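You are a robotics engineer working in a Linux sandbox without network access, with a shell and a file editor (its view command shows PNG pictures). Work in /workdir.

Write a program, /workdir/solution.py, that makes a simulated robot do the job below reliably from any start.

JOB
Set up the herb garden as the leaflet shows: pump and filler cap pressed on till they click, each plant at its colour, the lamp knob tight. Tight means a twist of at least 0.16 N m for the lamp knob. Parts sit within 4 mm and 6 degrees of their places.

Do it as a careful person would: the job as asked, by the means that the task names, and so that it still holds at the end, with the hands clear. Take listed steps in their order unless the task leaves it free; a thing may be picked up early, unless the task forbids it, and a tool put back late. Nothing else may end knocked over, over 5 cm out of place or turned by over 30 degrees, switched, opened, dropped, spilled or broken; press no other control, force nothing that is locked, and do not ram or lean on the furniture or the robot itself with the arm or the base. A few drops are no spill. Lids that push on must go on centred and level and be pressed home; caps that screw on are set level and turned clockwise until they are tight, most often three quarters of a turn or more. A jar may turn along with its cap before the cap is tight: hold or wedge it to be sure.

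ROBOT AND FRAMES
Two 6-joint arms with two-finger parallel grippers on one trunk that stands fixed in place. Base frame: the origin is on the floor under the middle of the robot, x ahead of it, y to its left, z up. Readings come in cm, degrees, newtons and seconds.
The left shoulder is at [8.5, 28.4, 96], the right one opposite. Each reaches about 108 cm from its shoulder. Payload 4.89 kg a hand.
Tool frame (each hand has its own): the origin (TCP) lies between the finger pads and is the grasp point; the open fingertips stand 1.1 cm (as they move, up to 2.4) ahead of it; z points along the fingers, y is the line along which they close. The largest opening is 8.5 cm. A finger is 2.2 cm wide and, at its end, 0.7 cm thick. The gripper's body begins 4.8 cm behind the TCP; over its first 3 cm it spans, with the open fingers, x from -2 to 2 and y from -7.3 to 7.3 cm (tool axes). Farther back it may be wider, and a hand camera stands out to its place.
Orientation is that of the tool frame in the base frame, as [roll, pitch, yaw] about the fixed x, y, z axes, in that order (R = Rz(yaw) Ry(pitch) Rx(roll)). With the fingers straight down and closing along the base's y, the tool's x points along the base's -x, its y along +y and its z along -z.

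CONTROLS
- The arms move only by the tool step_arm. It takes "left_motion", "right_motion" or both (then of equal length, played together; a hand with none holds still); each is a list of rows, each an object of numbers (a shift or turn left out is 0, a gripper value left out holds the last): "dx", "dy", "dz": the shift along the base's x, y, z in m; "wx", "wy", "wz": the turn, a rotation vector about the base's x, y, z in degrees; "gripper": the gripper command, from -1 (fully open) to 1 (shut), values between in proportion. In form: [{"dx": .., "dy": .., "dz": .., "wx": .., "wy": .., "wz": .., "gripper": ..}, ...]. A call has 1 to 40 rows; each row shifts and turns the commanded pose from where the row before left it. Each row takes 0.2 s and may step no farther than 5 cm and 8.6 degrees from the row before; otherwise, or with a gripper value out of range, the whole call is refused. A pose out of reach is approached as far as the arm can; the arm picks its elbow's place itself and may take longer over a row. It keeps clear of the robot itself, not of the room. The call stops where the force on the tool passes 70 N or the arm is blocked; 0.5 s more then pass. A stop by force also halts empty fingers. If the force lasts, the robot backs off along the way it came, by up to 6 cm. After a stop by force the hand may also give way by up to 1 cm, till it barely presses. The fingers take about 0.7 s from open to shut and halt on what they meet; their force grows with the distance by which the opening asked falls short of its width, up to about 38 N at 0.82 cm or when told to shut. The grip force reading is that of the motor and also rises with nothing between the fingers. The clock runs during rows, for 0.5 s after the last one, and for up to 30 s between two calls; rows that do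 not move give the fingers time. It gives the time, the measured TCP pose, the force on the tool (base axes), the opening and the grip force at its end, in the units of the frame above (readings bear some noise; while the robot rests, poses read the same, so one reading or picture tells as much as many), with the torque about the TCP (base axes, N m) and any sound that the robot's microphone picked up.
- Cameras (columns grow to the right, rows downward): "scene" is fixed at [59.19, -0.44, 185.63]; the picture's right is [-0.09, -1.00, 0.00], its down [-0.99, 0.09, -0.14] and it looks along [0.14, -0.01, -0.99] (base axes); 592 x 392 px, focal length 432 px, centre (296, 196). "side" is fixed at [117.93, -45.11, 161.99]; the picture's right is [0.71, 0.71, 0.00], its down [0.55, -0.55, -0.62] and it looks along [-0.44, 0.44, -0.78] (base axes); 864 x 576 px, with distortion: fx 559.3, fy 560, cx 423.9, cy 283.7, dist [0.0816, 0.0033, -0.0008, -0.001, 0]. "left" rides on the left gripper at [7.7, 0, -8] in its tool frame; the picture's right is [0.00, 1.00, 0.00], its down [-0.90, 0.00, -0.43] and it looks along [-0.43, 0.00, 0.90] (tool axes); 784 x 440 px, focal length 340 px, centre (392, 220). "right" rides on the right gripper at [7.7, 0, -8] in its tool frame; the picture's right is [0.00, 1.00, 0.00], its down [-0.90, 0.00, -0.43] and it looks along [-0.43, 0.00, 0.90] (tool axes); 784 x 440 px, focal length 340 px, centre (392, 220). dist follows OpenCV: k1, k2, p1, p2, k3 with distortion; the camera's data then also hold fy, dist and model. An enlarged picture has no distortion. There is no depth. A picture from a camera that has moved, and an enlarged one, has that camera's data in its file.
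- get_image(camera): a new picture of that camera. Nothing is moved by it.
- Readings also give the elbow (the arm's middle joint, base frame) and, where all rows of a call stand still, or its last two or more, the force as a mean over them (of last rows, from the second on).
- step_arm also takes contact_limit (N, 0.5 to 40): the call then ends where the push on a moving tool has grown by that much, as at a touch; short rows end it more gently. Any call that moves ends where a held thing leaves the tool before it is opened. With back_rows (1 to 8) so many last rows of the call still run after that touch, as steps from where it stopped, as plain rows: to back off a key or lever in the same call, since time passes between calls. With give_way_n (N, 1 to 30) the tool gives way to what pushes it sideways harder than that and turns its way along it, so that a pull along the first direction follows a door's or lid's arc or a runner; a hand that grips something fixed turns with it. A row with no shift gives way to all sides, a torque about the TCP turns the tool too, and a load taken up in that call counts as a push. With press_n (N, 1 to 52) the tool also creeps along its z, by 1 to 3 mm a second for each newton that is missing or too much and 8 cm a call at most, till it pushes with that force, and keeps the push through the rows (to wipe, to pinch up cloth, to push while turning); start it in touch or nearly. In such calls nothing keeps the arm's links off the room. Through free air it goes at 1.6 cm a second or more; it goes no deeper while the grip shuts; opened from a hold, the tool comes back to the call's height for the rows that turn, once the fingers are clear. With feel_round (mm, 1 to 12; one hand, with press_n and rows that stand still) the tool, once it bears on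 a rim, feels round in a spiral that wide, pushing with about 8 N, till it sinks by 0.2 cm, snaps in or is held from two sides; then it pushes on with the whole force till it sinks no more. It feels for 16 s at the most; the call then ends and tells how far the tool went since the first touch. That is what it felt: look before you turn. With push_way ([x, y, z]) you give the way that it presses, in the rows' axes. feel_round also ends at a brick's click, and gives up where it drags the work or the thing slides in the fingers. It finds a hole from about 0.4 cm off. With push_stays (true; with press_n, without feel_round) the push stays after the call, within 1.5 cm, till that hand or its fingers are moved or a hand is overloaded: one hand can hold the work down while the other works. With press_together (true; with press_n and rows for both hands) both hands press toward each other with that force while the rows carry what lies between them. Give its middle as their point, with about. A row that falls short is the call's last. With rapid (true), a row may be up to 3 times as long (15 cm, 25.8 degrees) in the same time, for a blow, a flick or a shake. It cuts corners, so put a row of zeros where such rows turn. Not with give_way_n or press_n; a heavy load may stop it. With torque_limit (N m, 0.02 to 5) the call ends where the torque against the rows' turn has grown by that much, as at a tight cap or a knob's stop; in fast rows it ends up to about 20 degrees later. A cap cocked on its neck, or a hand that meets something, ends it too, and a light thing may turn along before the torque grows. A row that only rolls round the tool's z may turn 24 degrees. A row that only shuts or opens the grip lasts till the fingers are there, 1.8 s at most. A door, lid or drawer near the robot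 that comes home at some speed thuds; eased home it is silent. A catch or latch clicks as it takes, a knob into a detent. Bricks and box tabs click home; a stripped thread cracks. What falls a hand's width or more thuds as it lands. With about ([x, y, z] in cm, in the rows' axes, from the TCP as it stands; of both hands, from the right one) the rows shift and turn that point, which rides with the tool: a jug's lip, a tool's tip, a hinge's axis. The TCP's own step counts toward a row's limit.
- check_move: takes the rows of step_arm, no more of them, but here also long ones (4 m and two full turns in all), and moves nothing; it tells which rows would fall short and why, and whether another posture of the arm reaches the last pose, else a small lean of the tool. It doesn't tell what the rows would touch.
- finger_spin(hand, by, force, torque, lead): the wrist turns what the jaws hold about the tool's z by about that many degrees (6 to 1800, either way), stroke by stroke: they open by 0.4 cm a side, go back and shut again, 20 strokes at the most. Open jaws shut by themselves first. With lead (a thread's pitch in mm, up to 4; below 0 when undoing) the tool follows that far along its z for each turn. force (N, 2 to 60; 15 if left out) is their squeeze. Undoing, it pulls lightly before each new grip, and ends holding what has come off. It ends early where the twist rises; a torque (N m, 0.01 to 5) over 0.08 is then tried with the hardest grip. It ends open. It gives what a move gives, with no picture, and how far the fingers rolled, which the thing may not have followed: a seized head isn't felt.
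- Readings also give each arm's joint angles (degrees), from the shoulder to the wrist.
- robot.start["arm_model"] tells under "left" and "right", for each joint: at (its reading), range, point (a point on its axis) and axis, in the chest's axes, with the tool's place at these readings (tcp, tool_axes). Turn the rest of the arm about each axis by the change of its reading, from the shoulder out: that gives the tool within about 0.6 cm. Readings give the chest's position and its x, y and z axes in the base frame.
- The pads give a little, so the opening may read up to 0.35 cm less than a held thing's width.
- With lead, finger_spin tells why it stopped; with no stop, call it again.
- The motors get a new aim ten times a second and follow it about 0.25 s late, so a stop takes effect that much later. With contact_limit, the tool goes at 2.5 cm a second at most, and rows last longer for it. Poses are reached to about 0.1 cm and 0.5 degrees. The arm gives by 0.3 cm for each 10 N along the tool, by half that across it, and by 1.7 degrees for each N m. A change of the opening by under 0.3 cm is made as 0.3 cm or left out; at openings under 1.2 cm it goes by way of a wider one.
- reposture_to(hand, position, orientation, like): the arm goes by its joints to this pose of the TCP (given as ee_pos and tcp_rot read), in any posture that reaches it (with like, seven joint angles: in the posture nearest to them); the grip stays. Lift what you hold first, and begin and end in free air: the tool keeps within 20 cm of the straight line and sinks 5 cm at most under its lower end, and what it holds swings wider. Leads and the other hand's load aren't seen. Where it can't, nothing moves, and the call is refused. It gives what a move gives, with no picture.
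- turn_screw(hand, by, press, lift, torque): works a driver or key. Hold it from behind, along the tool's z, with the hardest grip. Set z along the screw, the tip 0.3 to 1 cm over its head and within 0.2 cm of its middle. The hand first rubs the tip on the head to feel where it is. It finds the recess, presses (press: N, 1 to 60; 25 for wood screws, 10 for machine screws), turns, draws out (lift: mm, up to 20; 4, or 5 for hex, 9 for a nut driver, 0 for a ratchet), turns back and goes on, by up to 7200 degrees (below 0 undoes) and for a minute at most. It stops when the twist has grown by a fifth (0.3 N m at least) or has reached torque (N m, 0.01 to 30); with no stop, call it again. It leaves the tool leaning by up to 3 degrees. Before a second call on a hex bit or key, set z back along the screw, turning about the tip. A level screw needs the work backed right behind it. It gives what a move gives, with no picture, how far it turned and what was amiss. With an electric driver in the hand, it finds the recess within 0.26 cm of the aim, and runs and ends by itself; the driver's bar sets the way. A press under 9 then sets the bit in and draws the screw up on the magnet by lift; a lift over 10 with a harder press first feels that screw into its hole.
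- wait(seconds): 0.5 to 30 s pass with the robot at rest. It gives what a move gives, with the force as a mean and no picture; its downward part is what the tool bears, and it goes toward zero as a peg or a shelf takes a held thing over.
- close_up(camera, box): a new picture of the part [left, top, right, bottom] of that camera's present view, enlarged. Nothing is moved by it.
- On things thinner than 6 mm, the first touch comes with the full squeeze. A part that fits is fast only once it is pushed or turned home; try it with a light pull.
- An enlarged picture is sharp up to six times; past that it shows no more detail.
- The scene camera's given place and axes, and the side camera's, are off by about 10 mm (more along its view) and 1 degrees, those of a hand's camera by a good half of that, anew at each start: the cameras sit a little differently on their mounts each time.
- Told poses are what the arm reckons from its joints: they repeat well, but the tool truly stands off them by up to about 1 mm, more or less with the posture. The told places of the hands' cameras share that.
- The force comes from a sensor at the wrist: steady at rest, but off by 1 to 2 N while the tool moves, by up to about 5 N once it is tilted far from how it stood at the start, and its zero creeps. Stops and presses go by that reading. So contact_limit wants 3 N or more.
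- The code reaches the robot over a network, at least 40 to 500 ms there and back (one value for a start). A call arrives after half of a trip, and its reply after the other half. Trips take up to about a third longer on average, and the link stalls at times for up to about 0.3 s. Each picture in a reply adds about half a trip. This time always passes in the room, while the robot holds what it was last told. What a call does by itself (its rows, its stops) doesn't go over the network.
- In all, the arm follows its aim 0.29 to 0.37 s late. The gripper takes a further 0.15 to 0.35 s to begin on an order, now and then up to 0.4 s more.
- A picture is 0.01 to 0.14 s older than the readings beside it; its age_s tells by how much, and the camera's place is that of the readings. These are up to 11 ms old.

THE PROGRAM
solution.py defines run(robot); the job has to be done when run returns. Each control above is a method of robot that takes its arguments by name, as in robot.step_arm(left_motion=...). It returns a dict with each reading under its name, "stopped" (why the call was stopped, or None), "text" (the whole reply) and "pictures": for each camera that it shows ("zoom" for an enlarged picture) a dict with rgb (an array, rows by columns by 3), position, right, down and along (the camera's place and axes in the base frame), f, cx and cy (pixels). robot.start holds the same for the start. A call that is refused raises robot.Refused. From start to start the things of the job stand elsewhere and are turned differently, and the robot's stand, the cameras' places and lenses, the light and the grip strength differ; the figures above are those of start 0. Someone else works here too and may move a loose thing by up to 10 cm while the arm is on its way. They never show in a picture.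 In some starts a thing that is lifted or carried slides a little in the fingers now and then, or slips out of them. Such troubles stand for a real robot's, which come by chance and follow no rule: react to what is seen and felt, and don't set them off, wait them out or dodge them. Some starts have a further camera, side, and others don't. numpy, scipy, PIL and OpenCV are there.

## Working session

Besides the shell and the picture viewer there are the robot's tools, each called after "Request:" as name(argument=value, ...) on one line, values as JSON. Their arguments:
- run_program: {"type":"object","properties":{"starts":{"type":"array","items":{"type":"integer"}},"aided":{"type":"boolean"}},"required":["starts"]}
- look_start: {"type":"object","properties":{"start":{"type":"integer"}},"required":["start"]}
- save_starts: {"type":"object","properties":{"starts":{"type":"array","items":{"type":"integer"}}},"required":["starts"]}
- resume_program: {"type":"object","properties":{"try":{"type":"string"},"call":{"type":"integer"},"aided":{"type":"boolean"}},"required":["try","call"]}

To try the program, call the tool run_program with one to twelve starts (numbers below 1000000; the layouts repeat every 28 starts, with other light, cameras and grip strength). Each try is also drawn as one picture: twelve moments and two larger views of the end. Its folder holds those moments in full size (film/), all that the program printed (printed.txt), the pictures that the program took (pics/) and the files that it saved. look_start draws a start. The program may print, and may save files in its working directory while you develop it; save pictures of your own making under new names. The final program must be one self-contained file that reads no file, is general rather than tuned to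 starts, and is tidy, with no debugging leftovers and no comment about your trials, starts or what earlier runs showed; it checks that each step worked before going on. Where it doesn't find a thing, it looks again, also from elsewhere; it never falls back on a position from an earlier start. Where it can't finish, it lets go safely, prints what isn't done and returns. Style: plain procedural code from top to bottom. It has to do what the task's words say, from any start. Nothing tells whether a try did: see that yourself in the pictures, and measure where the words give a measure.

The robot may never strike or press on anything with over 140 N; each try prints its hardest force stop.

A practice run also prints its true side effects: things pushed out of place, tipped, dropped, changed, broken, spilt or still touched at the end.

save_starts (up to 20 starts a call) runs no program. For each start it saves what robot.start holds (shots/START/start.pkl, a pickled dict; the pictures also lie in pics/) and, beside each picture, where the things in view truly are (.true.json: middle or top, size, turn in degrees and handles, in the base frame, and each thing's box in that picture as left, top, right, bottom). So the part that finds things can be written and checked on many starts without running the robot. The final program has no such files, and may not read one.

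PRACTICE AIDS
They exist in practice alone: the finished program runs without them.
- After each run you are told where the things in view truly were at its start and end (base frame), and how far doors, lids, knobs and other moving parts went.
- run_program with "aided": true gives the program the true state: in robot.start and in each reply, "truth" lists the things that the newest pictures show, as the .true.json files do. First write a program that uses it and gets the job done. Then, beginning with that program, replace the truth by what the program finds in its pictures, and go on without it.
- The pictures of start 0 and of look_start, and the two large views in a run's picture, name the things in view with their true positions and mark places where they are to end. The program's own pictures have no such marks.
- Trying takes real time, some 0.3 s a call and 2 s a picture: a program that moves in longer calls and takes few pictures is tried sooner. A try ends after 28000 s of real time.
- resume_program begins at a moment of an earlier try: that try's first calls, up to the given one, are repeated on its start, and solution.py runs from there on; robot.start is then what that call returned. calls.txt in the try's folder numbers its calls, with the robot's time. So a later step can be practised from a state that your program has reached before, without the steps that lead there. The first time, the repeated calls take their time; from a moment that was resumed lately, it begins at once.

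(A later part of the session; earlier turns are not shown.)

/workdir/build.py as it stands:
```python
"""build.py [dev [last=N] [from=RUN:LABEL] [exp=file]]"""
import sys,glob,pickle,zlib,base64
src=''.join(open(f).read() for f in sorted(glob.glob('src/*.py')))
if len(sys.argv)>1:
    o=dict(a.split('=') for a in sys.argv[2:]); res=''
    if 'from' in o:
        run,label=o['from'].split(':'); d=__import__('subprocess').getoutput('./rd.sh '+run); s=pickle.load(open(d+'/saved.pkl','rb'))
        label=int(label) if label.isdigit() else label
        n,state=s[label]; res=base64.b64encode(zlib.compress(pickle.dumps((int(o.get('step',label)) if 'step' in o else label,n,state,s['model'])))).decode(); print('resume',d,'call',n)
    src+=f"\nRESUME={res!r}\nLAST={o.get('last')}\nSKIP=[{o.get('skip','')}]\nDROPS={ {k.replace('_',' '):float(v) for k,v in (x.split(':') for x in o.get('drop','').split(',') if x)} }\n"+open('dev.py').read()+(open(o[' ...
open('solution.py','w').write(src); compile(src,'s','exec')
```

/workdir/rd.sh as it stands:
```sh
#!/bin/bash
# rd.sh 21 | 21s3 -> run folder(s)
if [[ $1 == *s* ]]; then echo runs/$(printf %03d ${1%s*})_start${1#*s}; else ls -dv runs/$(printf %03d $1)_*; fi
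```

```bash
cd /workdir && python3 lint.py; python3 build.py; wc -l solution.py; cp solution.py final_v2.py; grep -n "def measure_grip" -A75 solution.py
```

```text
unused top ['run']
disc unused set() undefined {'y', 'x'} shadows set()
slab unused set() undefined {'corner', 'y', 'x'} shadows set()
1545 solution.py
1122:def measure_grip(hand, view):
1123-    """See how the part sits in the fingers, in which it may have slid or turned. A clear dome shows too faintly."""
1124-    name, before, pads = held[hand]["name"], part_pose(hand), carry(tool(hand), 1.5 * Z)
1125-    if kind(name) == "dome":
1126-        return
1127-    look, spin = LOOKS[kind(name)], [Z] * (name in WIDE)
1128-    pose, share = fit([view], look, before, [X, Y] + [Z] * (name == "knob"), spin, leeway=0.4)
1129-    tries = []
1130-    # The camera looks along the post, so its foot may seem in place even when it has slid far.
1131-    if share < 0.75 or distance(pose, before) > 0.2 or name == "post":
1132-        tries = [(pose, [X, Y], 0.08)]
1133-        tries += [(turned(shifted(before, -drop * Z), pitch * tool(hand)[:3, 1], pads), [X, Y, Z], 0.12)
1134-                  for drop in np.arange(0, 3.7 if name == "post" else 1.3, 0.6) for pitch in (-6, 0, 6)]
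1135-    for start, shifts, handicap in tries:
1136-        slid, more = fit([view], look, start, shifts, [X, Y] + spin, leeway=0.4, pivot=pads)
1137-        if more - handicap > share and (name in ("knob", "post") or slid[2, 3] < before[2, 3] + 0.3):
1138-            pose, share = slid, more - handicap
1139-    if share > 0.5:
1140-        held[hand]["grip"] = inverse(tool(hand)) @ pose
1141-
1142-
1143-def tool_for(hand, goal, depth):
1144-    """The best tool pose that has the held part at the goal."""
1145-    name = held[hand]["name"]
1146-    poses = [pose @ inverse(held[hand]["grip"]) for pose in fitting(name, goal)]
1147-    cost, index = best_of(hand, [shifted(pose, 0.5 * Z) for pose in poses], hand_balls(now[hand + "_width"] + 1),
1148-                          things, goal[2, 3] + depth, max(depth, 0) + 0.5)
1149-    if cost == np.inf:
1150-        raise Trouble(f"there is no room or reach to set the {name} in its place")
1151-    return poses[index]
1152-
1153-
1154-def hover(hand, carrier, place, depth, height):
1155-    """Hold the part this high over its place and measure both. Gives the tool pose that has the part in its place."""
1156-    for _ in range(4):
1157-        above = raised(hand, shifted(tool_for(hand, goal_on(carrier, place), depth), height * Z), 0)
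1158-        before = goal_on(carrier, place)
1159-        travel(hand, above)
1160-        view = picture(hand)
1161-        measure_grip(hand, view)
1162-        if held[hand]["name"] in KEYED or carrier == "lamp" and locate(view, carrier, 1):
1163-            break
1164-        find(hand, carriers(carrier)[0], view)
1165-        if distance(tool(hand), above) < 1 and distance(before, goal_on(carrier, place)) < 1:
1166-            break
1167-    goal = tool_for(hand, goal_on(carrier, place), depth)
1168-    if distance(tool(hand), shifted(goal, height * Z)) > 3:
1169-        travel(hand, raised(hand, shifted(goal, height * Z), 0))
1170-    return goal
1171-
1172-
1173-def lower(hand, goal, height, force=4):
1174-    """Come down on the goal from this height till the part touches. Gives how much too high it then stands."""
1175-    move(hand, [shifted(goal, height * Z)], stride=1.5, rest=2)
1176-    way = [shifted(goal, (height - 0.1) * Z), shifted(goal, -0.7 * Z)]
1177-    if not move(hand, way, stride=0.12, contact_limit=force)["stopped"]:
1178-        raise Trouble("it met nothing at its place")
1179-    return tool(hand)[2, 3] - goal[2, 3]
1180-
1181-
1182-def press(hand, force, **options):
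1183-    """Push the part down with this force, then ease off."""
1184-    play(hand, [{}] * 10, press_n=force, push_way=[0, 0, -1], **options)
1185-    move(hand, [shifted(tool(hand), 0.025 * force * Z)], stride=0.3)
1186-
1187-
1188-def feel_in(hand, goal, allowed):
1189-    """Feel round on a rim for the way in. The part may end no more than so much too high."""
1190-    press(hand, 9, feel_round=4)
1191-    if tool(hand)[2, 3] - goal[2, 3] > allowed:
1192-        raise Trouble("it did not go in")
1193-
1194-
1195-def let_go(hand):
1196-    """Open the fingers and draw the hand back."""
1197-    name = held.pop(hand)["name"]
```

Request:
run_program(starts=[42,43,44,45,46,47,48])

```text
start 42: the program ran to its end; ended at 1131 s after 362 calls; force stops 0; side effects: none; picture: runs/039_start42/film.png
truly, at the start (base frame, cm): garden tank middle [87.7, 5.5, 78.1], turned -89.0 degrees; planting deck middle [68.7, 5.8, 75.1], turned -90.0 degrees; grow basket middle [69.8, 39.4, 76.9], turned -92.0 degrees; purple basil seedling middle [96.4, 41.1, 78.8], turned -117.0 degrees; grow basket middle [69.6, 33.2, 76.9], turned -92.0 degrees; purple basil seedling middle [85.2, 32.9, 78.8], turned -67.0 degrees; grow basket middle [69.3, 27.0, 76.9], turned -92.0 degrees; rosemary seedling middle [90.7, 30.1, 79.9], turned -17.0 degrees; grow basket middle [76.0, 39.2, 76.9], turned -92.0 degrees; rosemary seedling middle [88.0, 38.5, 79.9], turned 33.0 degrees; grow basket middle [75.8, 33.0, 76.9], turned -92.0 degrees; seed plug middle [90.9, 44.0, 77.2], turned 83.0 degrees; grow basket middle [75.5, 26.8, 76.9], turned -92.0 degrees; seed plug middle [93.6, 35.6, 77.2], turned 133.0 degrees; clear dome middle [102.6, -18.0, 75.8],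 turned -87.0 degrees; clear dome middle [93.7, -20.5, 75.8], turned -82.0 degrees
truly, at the end (base frame, cm): garden tank middle [71.7, 3.6, 78.1], turned -90.0 degrees; planting deck middle [69.9, 3.5, 82.5], turned -90.0 degrees; grow basket middle [66.4, 9.3, 80.5], turned -90.0 degrees; purple basil seedling middle [73.5, 9.3, 82.8], turned -176.0 degrees; grow basket middle [66.4, -2.3, 80.5], turned -136.0 degrees; purple basil seedling middle [66.4, -2.3, 82.8], turned -27.0 degrees; grow basket middle [70.0, -8.0, 80.5], turned -45.0 degrees; rosemary seedling middle [73.5, -2.3, 83.9], turned -20.0 degrees; grow basket middle [69.9, 15.0, 80.5], turned -179.0 degrees; rosemary seedling middle [66.4, 9.3, 83.9], turned 30.0 degrees; grow basket middle [73.6, 9.3, 80.5], turned -133.0 degrees; seed plug middle [70.0, -8.0, 81.2], turned 81.0 degrees; grow basket middle [73.6, -2.3, 80.5], turned -149.0 degrees; seed plug middle [70.0, 15.0, 81.2], turned 131.0 degrees; clear dome middle [69.9, 15.1, 83.8], turned -132.0 degrees; clear dome middle [70.0, -7.9, 83.8], turned -81.0 degrees
The herb garden is set up.

start 43: the program ran to its end; ended at 1147 s after 366 calls; force stops 0; side effects: none; picture: runs/039_start43/film.png
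truly, at the start (base frame, cm): garden tank middle [91.8, 2.2, 78.1], turned -93.0 degrees; planting deck middle [71.4, 8.4, 75.1], turned -102.0 degrees; grow basket middle [71.9, 42.4, 76.9], turned -89.0 degrees; purple basil seedling middle [94.9, 42.0, 78.8], turned -97.0 degrees; grow basket middle [72.0, 36.2, 76.9], turned -89.0 degrees; purple basil seedling middle [87.3, 30.4, 78.8], turned -47.0 degrees; grow basket middle [72.1, 30.0, 76.9], turned -89.0 degrees; rosemary seedling middle [93.5, 29.7, 79.9], turned 3.0 degrees; grow basket middle [78.1, 42.5, 76.9], turned -89.0 degrees; rosemary seedling middle [88.1, 36.6, 79.9], turned 53.0 degrees; grow basket middle [78.2, 36.3, 76.9], turned -89.0 degrees; seed plug middle [88.8, 42.7, 77.2], turned 103.0 degrees; grow basket middle [78.3, 30.1, 76.9], turned -89.0 degrees; seed plug middle [94.2, 35.9, 77.2], turned 153.0 degrees; clear dome middle [101.6, -18.0, 75.8], turned -123.0 degrees; clear dome middle [91.7, -25.3, 75.8], turned -116.0 degrees
truly, at the end (base frame, cm): garden tank middle [70.7, 5.4, 78.1], turned -91.0 degrees; planting deck middle [69.0, 5.4, 82.5], turned -91.0 degrees; grow basket middle [65.5, 11.3, 80.5], turned -72.0 degrees; purple basil seedling middle [72.6, 11.1, 82.8], turned 180.0 degrees; grow basket middle [65.2, -0.3, 80.5], turned -49.0 degrees; purple basil seedling middle [65.1, -0.4, 82.8], turned -7.0 degrees; grow basket middle [68.8, -6.0, 80.5], turned -136.0 degrees; rosemary seedling middle [72.5, -0.4, 83.9], turned 13.0 degrees; grow basket middle [69.2, 17.0, 80.5], turned 179.0 degrees; rosemary seedling middle [65.5, 11.3, 83.9], turned 59.0 degrees; grow basket middle [72.7, 11.1, 80.5], turned -46.0 degrees; seed plug middle [68.8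, -6.1, 81.2], turned 109.0 degrees; grow basket middle [72.5, -0.5, 80.5], turned -33.0 degrees; seed plug middle [69.2, 17.0, 81.2], turned 160.0 degrees; clear dome middle [68.8, -6.0, 83.8], turned -139.0 degrees; clear dome middle [69.2, 17.0, 83.8], turned -118.0 degrees
The herb garden is set up.

start 44: the program ran to its end; ended at 1113 s after 377 calls; force stops 0; side effects: none; picture: runs/039_start44/film.png
truly, at the start (base frame, cm): garden tank middle [91.6, 5.8, 78.1], turned -93.0 degrees; planting deck middle [69.9, 0.3, 75.1], turned -93.0 degrees; grow basket middle [71.1, 43.1, 76.9], turned -84.0 degrees; purple basil seedling middle [96.1, 43.3, 78.8], turned -97.0 degrees; grow basket middle [71.7, 36.9, 76.9], turned -84.0 degrees; purple basil seedling middle [88.5, 31.7, 78.8], turned -47.0 degrees; grow basket middle [72.4, 30.8, 76.9], turned -84.0 degrees; rosemary seedling middle [94.7, 31.0, 79.9], turned 3.0 degrees; grow basket middle [77.2, 43.8, 76.9], turned -84.0 degrees; rosemary seedling middle [89.2, 37.9, 79.9], turned 53.0 degrees; grow basket middle [77.9, 37.6, 76.9], turned -84.0 degrees; seed plug middle [89.9, 44.0, 77.2], turned 103.0 degrees; grow basket middle [78.6, 31.5, 76.9], turned -84.0 degrees; seed plug middle [95.4, 37.2, 77.2], turned 153.0 degrees; clear dome middle [92.5, -14.4, 75.8], turned -86.0 degrees; clear dome middle [101.1, -20.0, 75.8], turned -93.0 degrees
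truly, at the end (base frame, cm): garden tank middle [75.0, -1.9, 78.1], turned -91.0 degrees; planting deck middle [73.3, -1.9, 82.5], turned -91.0 degrees; grow basket middle [69.8, 4.0, 80.5], turned -91.0 degrees; purple basil seedling middle [77.0, 3.8, 82.8], turned 179.0 degrees; grow basket middle [69.7, -7.7, 80.5], turned -45.0 degrees; purple basil seedling middle [69.7, -7.6, 82.8], turned -38.0 degrees; grow basket middle [73.2, -13.3, 80.5], turned -136.0 degrees; rosemary seedling middle [76.7, -7.7, 83.9], turned 13.0 degrees; grow basket middle [73.5, 9.6, 80.5], turned -1.0 degrees; rosemary seedling middle [69.8, 4.0, 83.9], turned 59.0 degrees; grow basket middle [77.1, 3.8, 80.5], turned -46.0 degrees; seed plug middle [73.1, -13.3, 81.2], turned 109.0 degrees; grow basket middle [76.8, -7.8, 80.5], turned -31.0 degrees; seed plug middle [73.6, 9.6, 81.2], turned 159.0 degrees; clear dome middle [73.2, -13.3, 83.8], turned -87.0 degrees; clear dome middle [73.5, 9.6, 83.8], turned -154.0 degrees
deck: the fingers did not close on the deck
The herb garden is set up.

start 45: the program ran to its end; ended at 1178 s after 372 calls; force stops 0; side effects: none; picture: runs/039_start45/film.png
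truly, at the start (base frame, cm): garden tank middle [88.2, 5.2, 78.1], turned -89.0 degrees; planting deck middle [70.2, 4.3, 75.1], turned -93.0 degrees; grow basket middle [65.8, 39.7, 76.9], turned -84.0 degrees; purple basil seedling middle [92.8, 41.5, 78.8], turned -70.0 degrees; grow basket middle [66.4, 33.5, 76.9], turned -84.0 degrees; purple basil seedling middle [91.2, 27.7, 78.8], turned -20.0 degrees; grow basket middle [67.0, 27.3, 76.9], turned -84.0 degrees; rosemary seedling middle [97.0, 29.8, 79.9], turned 30.0 degrees; grow basket middle [72.0, 40.3, 76.9], turned -84.0 degrees; rosemary seedling middle [89.0, 33.5, 79.9], turned 80.0 degrees; grow basket middle [72.6, 34.1, 76.9], turned -84.0 degrees; seed plug middle [86.9, 39.4, 77.2], turned 130.0 degrees; grow basket middle [73.2, 27.9, 76.9], turned -84.0 degrees; seed plug middle [94.9, 35.7, 77.2], turned -180.0 degrees; clear dome middle [91.2, -18.5, 75.8], turned -68.0 degrees; clear dome middle [102.6, -15.2, 75.8], turned -100.0 degrees
truly, at the end (base frame, cm): garden tank middle [70.3, 5.2, 78.1], turned -90.0 degrees; planting deck middle [68.6, 5.2, 82.5], turned -90.0 degrees; grow basket middle [65.0, 11.0, 80.5], turned -90.0 degrees; purple basil seedling middle [72.0, 11.0, 82.8], turned 1.0 degrees; grow basket middle [65.0, -0.7, 80.5], turned -44.0 degrees; purple basil seedling middle [64.9, -0.8, 82.8], turned -29.0 degrees; grow basket middle [68.6, -6.3, 80.5], turned -135.0 degrees; rosemary seedling middle [72.2, -0.6, 83.9], turned 40.0 degrees; grow basket middle [68.6, 16.7, 80.5], turned 0.0 degrees; rosemary seedling middle [65.0, 11.0, 83.9], turned 90.0 degrees; grow basket middle [72.1, 11.0, 80.5], turned -45.0 degrees; seed plug middle [68.6, -6.3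, 81.2], turned 125.0 degrees; grow basket middle [72.2, -0.6, 80.5], turned -30.0 degrees; seed plug middle [68.7, 16.7, 81.2], turned 162.0 degrees; clear dome middle [68.6, -6.2, 83.8], turned -68.0 degrees; clear dome middle [68.7, 16.7, 83.8], turned -145.0 degrees
The herb garden is set up.

start 46: the program ran to its end; ended at 1061 s after 364 calls; force stops 0; side effects: none; picture: runs/039_start46/film.png
truly, at the start (base frame, cm): garden tank middle [88.6, 2.6, 78.1], turned -92.0 degrees; planting deck middle [70.1, 7.4, 75.1], turned -89.0 degrees; grow basket middle [73.0, 45.6, 76.9], turned -96.0 degrees; purple basil seedling middle [97.4, 39.9, 78.8], turned -97.0 degrees; grow basket middle [72.4, 39.5, 76.9], turned -96.0 degrees; purple basil seedling middle [89.6, 28.3, 78.8], turned -47.0 degrees; grow basket middle [71.7, 33.3, 76.9], turned -96.0 degrees; rosemary seedling middle [95.8, 27.6, 79.9], turned 3.0 degrees; grow basket middle [79.2, 45.0, 76.9], turned -96.0 degrees; rosemary seedling middle [90.4, 34.5, 79.9], turned 53.0 degrees; grow basket middle [78.5, 38.8, 76.9], turned -96.0 degrees; seed plug middle [91.2, 40.6, 77.2], turned 103.0 degrees; grow basket middle [77.9, 32.7, 76.9], turned -96.0 degrees; seed plug middle [96.6, 33.7, 77.2], turned 153.0 degrees; clear dome middle [98.9, -17.9, 75.8], turned -102.0 degrees; clear dome middle [93.5, -25.9, 75.8], turned -82.0 degrees
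truly, at the end (base frame, cm): garden tank middle [72.8, 3.1, 78.1], turned -91.0 degrees; planting deck middle [71.1, 3.1, 82.5], turned -91.0 degrees; grow basket middle [67.6, 9.0, 80.5], turned -91.0 degrees; purple basil seedling middle [74.9, 8.8, 82.8], turned -149.0 degrees; grow basket middle [67.5, -2.6, 80.5], turned -135.0 degrees; purple basil seedling middle [67.4, -2.6, 82.8], turned -25.0 degrees; grow basket middle [70.9, -8.4, 80.5], turned -46.0 degrees; rosemary seedling middle [74.6, -2.8, 83.9], turned 9.0 degrees; grow basket middle [71.3, 14.7, 80.5], turned 179.0 degrees; rosemary seedling middle [67.6, 9.0, 83.9], turned 59.0 degrees; grow basket middle [74.9, 8.9, 80.5], turned -136.0 degrees; seed plug middle [71.0, -8.4, 81.2], turned 107.0 degrees; grow basket middle [74.7, -2.8, 80.5], turned -141.0 degrees; seed plug middle [71.3, 14.6, 81.2], turned 159.0 degrees; clear dome middle [71.3, 14.7, 83.8], turned -103.0 degrees; clear dome middle [71.0, -8.3, 83.8], turned -83.0 degrees
The herb garden is set up.

start 47: the program ran to its end; ended at 1017 s after 363 calls; force stops 0; side effects: none; picture: runs/039_start47/film.png
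truly, at the start (base frame, cm): garden tank middle [89.6, 5.6, 78.1], turned -84.0 degrees; planting deck middle [70.5, 4.4, 75.1], turned -90.0 degrees; grow basket middle [69.8, 44.3, 76.9], turned -77.0 degrees; purple basil seedling middle [95.7, 42.4, 78.8], turned -73.0 degrees; grow basket middle [71.2, 38.2, 76.9], turned -77.0 degrees; purple basil seedling middle [93.5, 28.7, 78.8], turned -23.0 degrees; grow basket middle [72.7, 32.2, 76.9], turned -77.0 degrees; rosemary seedling middle [99.4, 30.5, 79.9], turned 27.0 degrees; grow basket middle [75.9, 45.7, 76.9], turned -77.0 degrees; rosemary seedling middle [91.7, 34.6, 79.9], turned 77.0 degrees; grow basket middle [77.3, 39.6, 76.9], turned -77.0 degrees; seed plug middle [89.8, 40.5, 77.2], turned 127.0 degrees; grow basket middle [78.7, 33.6, 76.9], turned -77.0 degrees; seed plug middle [97.6, 36.4, 77.2], turned 177.0 degrees; clear dome middle [98.3, -17.1, 75.8], turned -85.0 degrees; clear dome middle [91.9, -18.2, 75.8], turned -82.0 degrees
truly, at the end (base frame, cm): garden tank middle [73.6, 1.6, 78.1], turned -89.0 degrees; planting deck middle [71.8, 1.6, 82.5], turned -90.0 degrees; grow basket middle [68.2, 7.3, 80.5], turned -74.0 degrees; purple basil seedling middle [75.4, 7.4, 82.8], turned -25.0 degrees; grow basket middle [68.2, -4.3, 80.5], turned -45.0 degrees; purple basil seedling middle [68.1, -4.3, 82.8], turned -32.0 degrees; grow basket middle [71.9, -10.0, 80.5], turned -134.0 degrees; rosemary seedling middle [75.4, -4.2, 83.9], turned 41.0 degrees; grow basket middle [71.8, 13.0, 80.5], turned -163.0 degrees; rosemary seedling middle [68.2, 7.4, 83.9], turned 90.0 degrees; grow basket middle [75.5, 7.4, 80.5], turned -44.0 degrees; seed plug middle [71.9, -10.0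, 81.2], turned 128.0 degrees; grow basket middle [75.5, -4.2, 80.5], turned -31.0 degrees; seed plug middle [71.8, 13.0, 81.2], turned 176.0 degrees; clear dome middle [71.9, -10.0, 83.8], turned -71.0 degrees; clear dome middle [71.8, 13.0, 83.8], turned -81.0 degrees
The herb garden is set up.

start 48: the program ran to its end; ended at 446 s after 180 calls; force stops 0; side effects: none; picture: runs/039_start48/film.png
truly, at the start (base frame, cm): garden tank middle [88.5, 4.5, 78.1], turned -92.0 degrees; planting deck middle [70.2, 4.8, 75.1], turned -94.0 degrees; grow basket middle [67.8, 43.7, 76.9], turned -75.0 degrees; purple basil seedling middle [98.3, 42.0, 78.8], turned -112.0 degrees; grow basket middle [69.4, 37.7, 76.9], turned -75.0 degrees; purple basil seedling middle [87.9, 32.8, 78.8], turned -62.0 degrees; grow basket middle [71.0, 31.7, 76.9], turned -75.0 degrees; rosemary seedling middle [93.7, 30.5, 79.9], turned -12.0 degrees; grow basket middle [73.8, 45.3, 76.9], turned -75.0 degrees; rosemary seedling middle [90.2, 38.6, 79.9], turned 38.0 degrees; grow basket middle [75.4, 39.3, 76.9], turned -75.0 degrees; seed plug middle [92.5, 44.3, 77.2], turned 88.0 degrees; grow basket middle [77.0, 33.3, 76.9], turned -75.0 degrees; seed plug middle [96.0, 36.3, 77.2], turned 138.0 degrees; clear dome middle [87.5, -15.7, 75.8], turned -67.0 degrees; clear dome middle [96.5, -19.7, 75.8], turned -73.0 degrees
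truly, at the end (base frame, cm): garden tank middle [75.4, -2.0, 78.1], turned -91.0 degrees; planting deck middle [73.8, -1.9, 82.5], turned -91.0 degrees; grow basket middle [70.3, 3.9, 80.5], turned -74.0 degrees; purple basil seedling middle [98.3, 42.0, 78.8], turned -112.0 degrees; grow basket middle [70.2, -7.6, 80.5], turned -36.0 degrees; purple basil seedling middle [87.9, 32.8, 78.8], turned -62.0 degrees; grow basket middle [73.7, -13.5, 80.5], turned -136.0 degrees; rosemary seedling middle [93.7, 30.5, 79.9], turned -12.0 degrees; grow basket middle [73.8, 45.3, 76.9], turned -75.0 degrees; rosemary seedling middle [90.2, 38.6, 79.9], turned 38.0 degrees; grow basket middle [77.5, 3.9, 80.5], turned -45.0 degrees; seed plug middle [92.5, 44.3, 77.2], turned 88.0 degrees; grow basket middle [77.4, -7.8, 80.5], turned -31.0 degrees; seed plug middle [96.0, 36.3, 77.2], turned 138.0 degrees; clear dome middle [87.5, -15.7, 75.8], turned -67.0 degrees; clear dome middle [96.5, -19.7, 75.8], turned -73.0 degrees
basket 5: there is no room or reach to set the basket 5 in its place
basket 5: there is no room or reach to set the basket 5 in its place
basket 5: there is no room or reach to set the basket 5 in its place
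basket 5: there is no room or reach to set the basket 5 in its place
basket 5: there is no room or reach to set the basket 5 in its place
basket 5: there is no room or reach to set the basket 5 in its place
basket 5: there is no room or reach to set the basket 5 in its place
basket 5: there is no room or reach to set the basket 5 in its place
Stopped: the basket 5 could not be put in its place. Not done: the baskets, the plants, the domes, the post, the lamp, the knob.
left hand: there is no room or reach to set the basket 5 in its place
```

View /workdir/runs/039_start48/film.png

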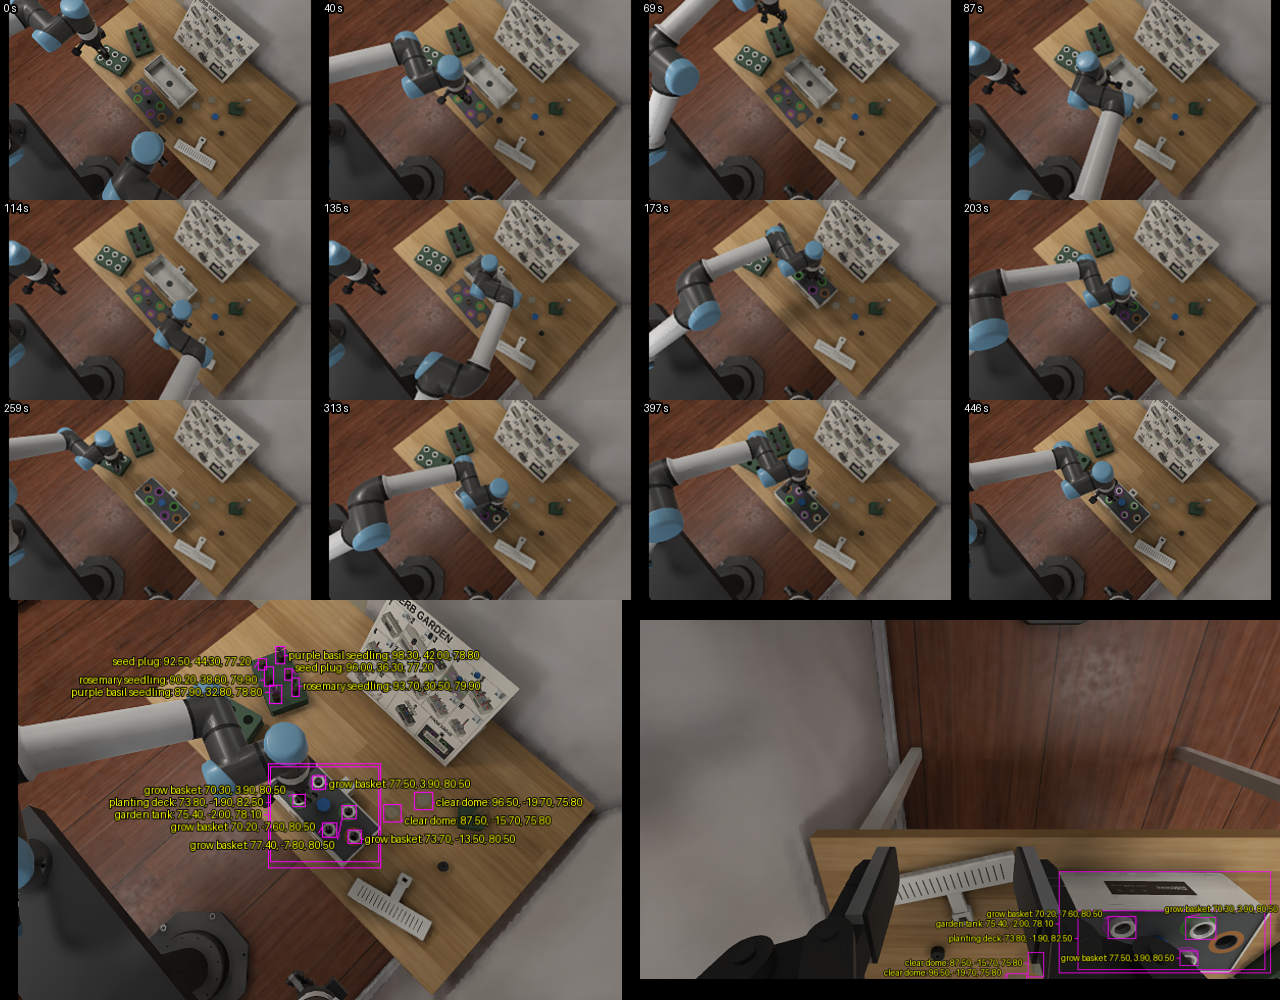

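```bash
cd /workdir && cat src/c_motion.py
```

```text
# ---------------------------------------------------------------- the arms

SIDES = {"left": 1, "right": -1}
OTHER = {"left": "right", "right": "left"}
UPPER_AND_FOREARM, ARM_OFFSET, WRIST_LINK, HAND_LENGTH = 81.6, 13.4, 10.0, 24.2
CAMERA, CAMERA_AIM = np.array([7.7, 0, -8]), np.array([-0.35, 0, 0.94])
WIDE_OPEN = 8.5


def command(control, **arguments):
    """Call one of the robot's controls, keep its readings and count the clicks that it heard."""
    try:
        reply = getattr(now["robot"], control)(**arguments)
    except now["robot"].Refused as refusal:
        raise Trouble(f"{control} was refused: {refusal}") from refusal
    now.update(reply, clicks=now["clicks"] + ("snap" in str(reply.get("heard"))))
    return reply


def tool(hand):
    pose = frame(now[hand + "_ee_pos"] - levels.get(hand, 0) * Z)
    pose[:3, :3] = Rotation.from_euler("xyz", now[hand + "_tcp_rot"], degrees=True).as_matrix()
    return pose


def pointing(position, yaw, lean):
    """A tool pose whose fingers point down, leaned toward the yaw's direction, with the camera behind them."""
    return upright(position, yaw) @ frame(turn=(180 - lean) * Y)


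def heading(pose):
    """The yaw of a tool pose."""
    return np.degrees(np.arctan2(-pose[0, 1], pose[1, 1]))


def backed(pose, length):
    return pose @ frame(-length * Z)


def viewpoint(point, length, yaw, lean):
    """The tool pose from which the hand's camera sees the point from that far."""
    pose = pointing((0, 0, 0), yaw, lean)
    return shifted(pose, point - carry(pose, CAMERA + length * CAMERA_AIM))


def between(start, goals, stride, swing):
    """Tool poses on straight lines through the goals, a stride and a swing apart at most. The wrist never winds up."""
    poses = [start]
    for goal in goals:
        first, yaw = poses[-1], heading(goal) - heading(poses[-1])
        shift, lean = difference(first, turned(goal, -yaw * Z, goal[:3, 3]))
        count = int(np.ceil(max(np.linalg.norm(shift) / stride, (abs(yaw) + np.linalg.norm(lean)) / swing, 1)))
        for share in np.arange(1, count + 1) / count:
            pose = turned(turned(first, share * lean, first[:3, 3]), share * yaw * Z, first[:3, 3])
            poses.append(shifted(pose, share * shift))
    return poses


def play(hand, rows, **options):
    """Play the rows, and give the last reply."""
    for first in range(0, len(rows), 40):
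        reply = command("step_arm", **{hand + "_motion": rows[first:first + 40]}, **options)
        shut = hand in held and now[hand + "_width"] < held[hand]["width"] - 0.45
        if shut or "left the tool" in str(reply["stopped"]):
            raise Lost("it slipped out of the fingers")
        if reply["stopped"]:
            break
    return reply


def move(hand, goals, stride=4.5, swing=8.0, rest=0, **options):
    """Go through the goals on straight lines, then rest for some rows."""
    poses = between(tool(hand), goals, stride, swing)
    steps = [difference(start, goal) for start, goal in zip(poses, poses[1:])]
    rows = [dict(zip(("dx", "dy", "dz", "wx", "wy", "wz"), np.r_[shift / 100, turn].tolist())) for shift, turn in steps]
    return play(hand, rows + [{}] * rest, **options)


def set_opening(hand, opening):
    command("step_arm", **{hand + "_motion": [{"gripper": float(np.clip(1 - 2 * opening / WIDE_OPEN, -1, 1))}]})


def arm_base(hand):
    return np.add(now["chest position"], now["robot"].start["arm_model"][hand]["point"][0])


def wrist_joints(hand, pose):
    """Where the wrist's last and middle joint and the forearm's end are with the tool in this pose."""
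    last = pose[:3, 3] - HAND_LENGTH * pose[:3, 2] - arm_base(hand)
    way = np.arctan2(last[1], last[0]) + SIDES[hand] * np.arcsin(ARM_OFFSET / max(np.hypot(*last[:2]), 20))
    across = np.array([-np.sin(way), np.cos(way), 0])
    link = np.cross(pose[:3, 2], across)
    middle = last - WRIST_LINK * link / np.linalg.norm(link)
    return arm_base(hand) + np.array([last, middle, middle - across * (last @ across)])


def slack(hand, pose):
    """By how much the arm could stretch farther in this pose, or its forearm move out over the table's side."""
    forearm = wrist_joints(hand, pose)[2]
    room = SIDES[hand] * (table.get(hand, 100 * SIDES[hand]) - forearm[1])
    return min(UPPER_AND_FOREARM - np.linalg.norm(forearm - arm_base(hand)), room - 1.0, 140 - abs(heading(pose)))


def arm_balls(hand, pose):
    """Balls that fill the wrist and the forearm, in the base frame."""
    last, middle, forearm = wrist_joints(hand, pose)
    centres = np.r_[np.linspace(last, 1.3 * middle - 0.3 * last, 4), np.linspace(middle, forearm, 4),
                    np.linspace(forearm, 0.6 * forearm + 0.4 * arm_base(hand), 8)]
    return np.c_[centres, np.full(len(centres), 4.3)]


def hand_balls(opening):
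    """Balls that fill the hand at this opening: x, y, z in the tool frame, and the radius."""
    half, tip = opening / 2, fingertip(opening)
    one_side = [(x, half + 0.36, tip - 0.36, 0.36) for x in (-0.74, 0, 0.74)]
    one_side += [(x, half + 0.63, tip - z, 0.63) for x in (-0.5, 0.5) for z in (1.2, 2.1, 3.0, 3.9)]
    one_side += [(x, half + 1.1, tip - 4.6, 0.9) for x in (-0.7, 0.7)]
    one_side += [(0, half + 2.5, tip - 5.2, 1.0), (0, half / 2 + 4.5, tip / 2 - 6.4, 1.1), (0, 6.2, -7.8, 1.3),
                 (0, 1, -7, 2.1), (0, 2.5, -8.5, 2.1), (8.2, 1.1, -9.8, 1.8), (8.2, 3.3, -9.8, 1.8)]
    middle = [(-4.3, 0, -10.3, 2.3)] + [(0, 0, z, 4.2) for z in (-12, -16, -20, -24)]
    return np.r_[one_side, np.multiply(one_side, (1, -1, 1, 1)), middle]


def part_balls(name, pose):
    points = outline(name, pose)
    return np.c_[points, np.zeros(len(points))]


def clearance(hand, poses, balls, names, floor=-np.inf):
    """For each pose, the least gap from the balls that ride with it, and from the hand's arm, to those of the things'
    solids that stand above the floor. It is negative where the balls cut into the floor."""
    balls = np.array([np.r_[np.c_[carry(pose, balls[:, :3]), balls[:, 3]], arm_balls(hand, pose) if hand else balls[:0]]
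                      for pose in poses])
    centres, radii = balls[..., :3], balls[..., 3]
    gaps = np.full(centres.shape[:2], 50.0)
    for name in names:
        local = (centres - things[name][:3, 3]) @ things[name][:3, :3]
        for x, y, hx, hy, radius, foot, top in SOLIDS[kind(name)]:
            if things[name][2] @ (x, y, top, 1) > floor + 0.15:
                beyond = np.maximum(np.abs(local - (x, y, (foot + top) / 2)) - (hx, hy, (top - foot) / 2), 0)
                aside = np.maximum(np.hypot(beyond[..., 0], beyond[..., 1]) - radius, 0)
                gaps = np.minimum(gaps, np.hypot(aside, beyond[..., 2]) - 0.01)
    above = (centres[..., 2] - radii).min(axis=1) - floor
    return np.where(above < 0, above, (gaps - radii).min(axis=1))


def raised(hand, pose, height):
    """The pose brought up to this height, and as much nearer to the arm's base as that needs."""
    pose = shifted(pose, max(height - pose[2, 3], 0) * Z)
    inward = (arm_base(hand) * (1, 0.6, 1) - pose[:3, 3]) * (1, 1, 0)
    for _ in range(20):
        if slack(hand, pose) < 0.3:
            pose = shifted(pose, inward / np.linalg.norm(inward))
    return pose


def stride_of(hand):
    return 3.5 if hand in held else 4.5


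def route(hand, goal):
    """The lowest way, if any, over the things to the goal that leaves room for the hand and what it holds."""
    start, balls = tool(hand), hand_balls(now[hand + "_width"])
    if hand in held:
        balls = np.r_[balls, part_balls(held[hand]["name"], held[hand]["grip"])]
    ends = np.minimum(clearance(hand, [start, goal], balls, things) - 0.3, 1.0)
    margin = 1.5 if distance(start, goal) > 3 or abs(heading(goal) - heading(start)) > 20 else ends.min()
    for height in min(start[2, 3], goal[2, 3]) + np.arange(0, 40, 1.5):
        across = between(raised(hand, start, height), [raised(hand, goal, height)], stride_of(hand) - 0.1, 7.9)
        across = [raised(hand, pose, 0) for pose in across]
        legs = [(start, across[:1], ends[0]), (across[0], across[1:], margin), (across[-1], [goal], ends[1])]
        if all(clearance(hand, between(first, onward, 1.2, 6), balls, things, TABLE_HEIGHT).min() >= need
               for first, onward, need in legs):
            stops = [pose for before, pose in zip([start] + across, across) if not np.allclose(before, pose)]
            return stops + [shifted(goal, 0.3 * Z), goal]
    return None


def go_over(hand, goal, rest):
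    stops = route(hand, goal)
    if not stops:
        raise Trouble(f"there is no free way for the {hand} arm")
    if move(hand, stops, stride_of(hand), rest=rest)["stopped"] or distance(tool(hand), goal) > 1.0:
        raise Trouble(f"the {hand} arm did not get where it was sent")


def park(hand):
    """Take the hand out of the other one's way and out of the scene camera's view of the table."""
    place = pointing(arm_base(hand) * (1, 0.75, 1) + (37, 0, 8), 0, 0)
    if distance(tool(hand), place) > 1.5:
        go_over(hand, place, 0)


def travel(hand, goal, rest=2):
    """Only one hand works at a time: the other one is parked first."""
    park(OTHER[hand])
    now["hand"] = hand
    go_over(hand, goal, rest)
```

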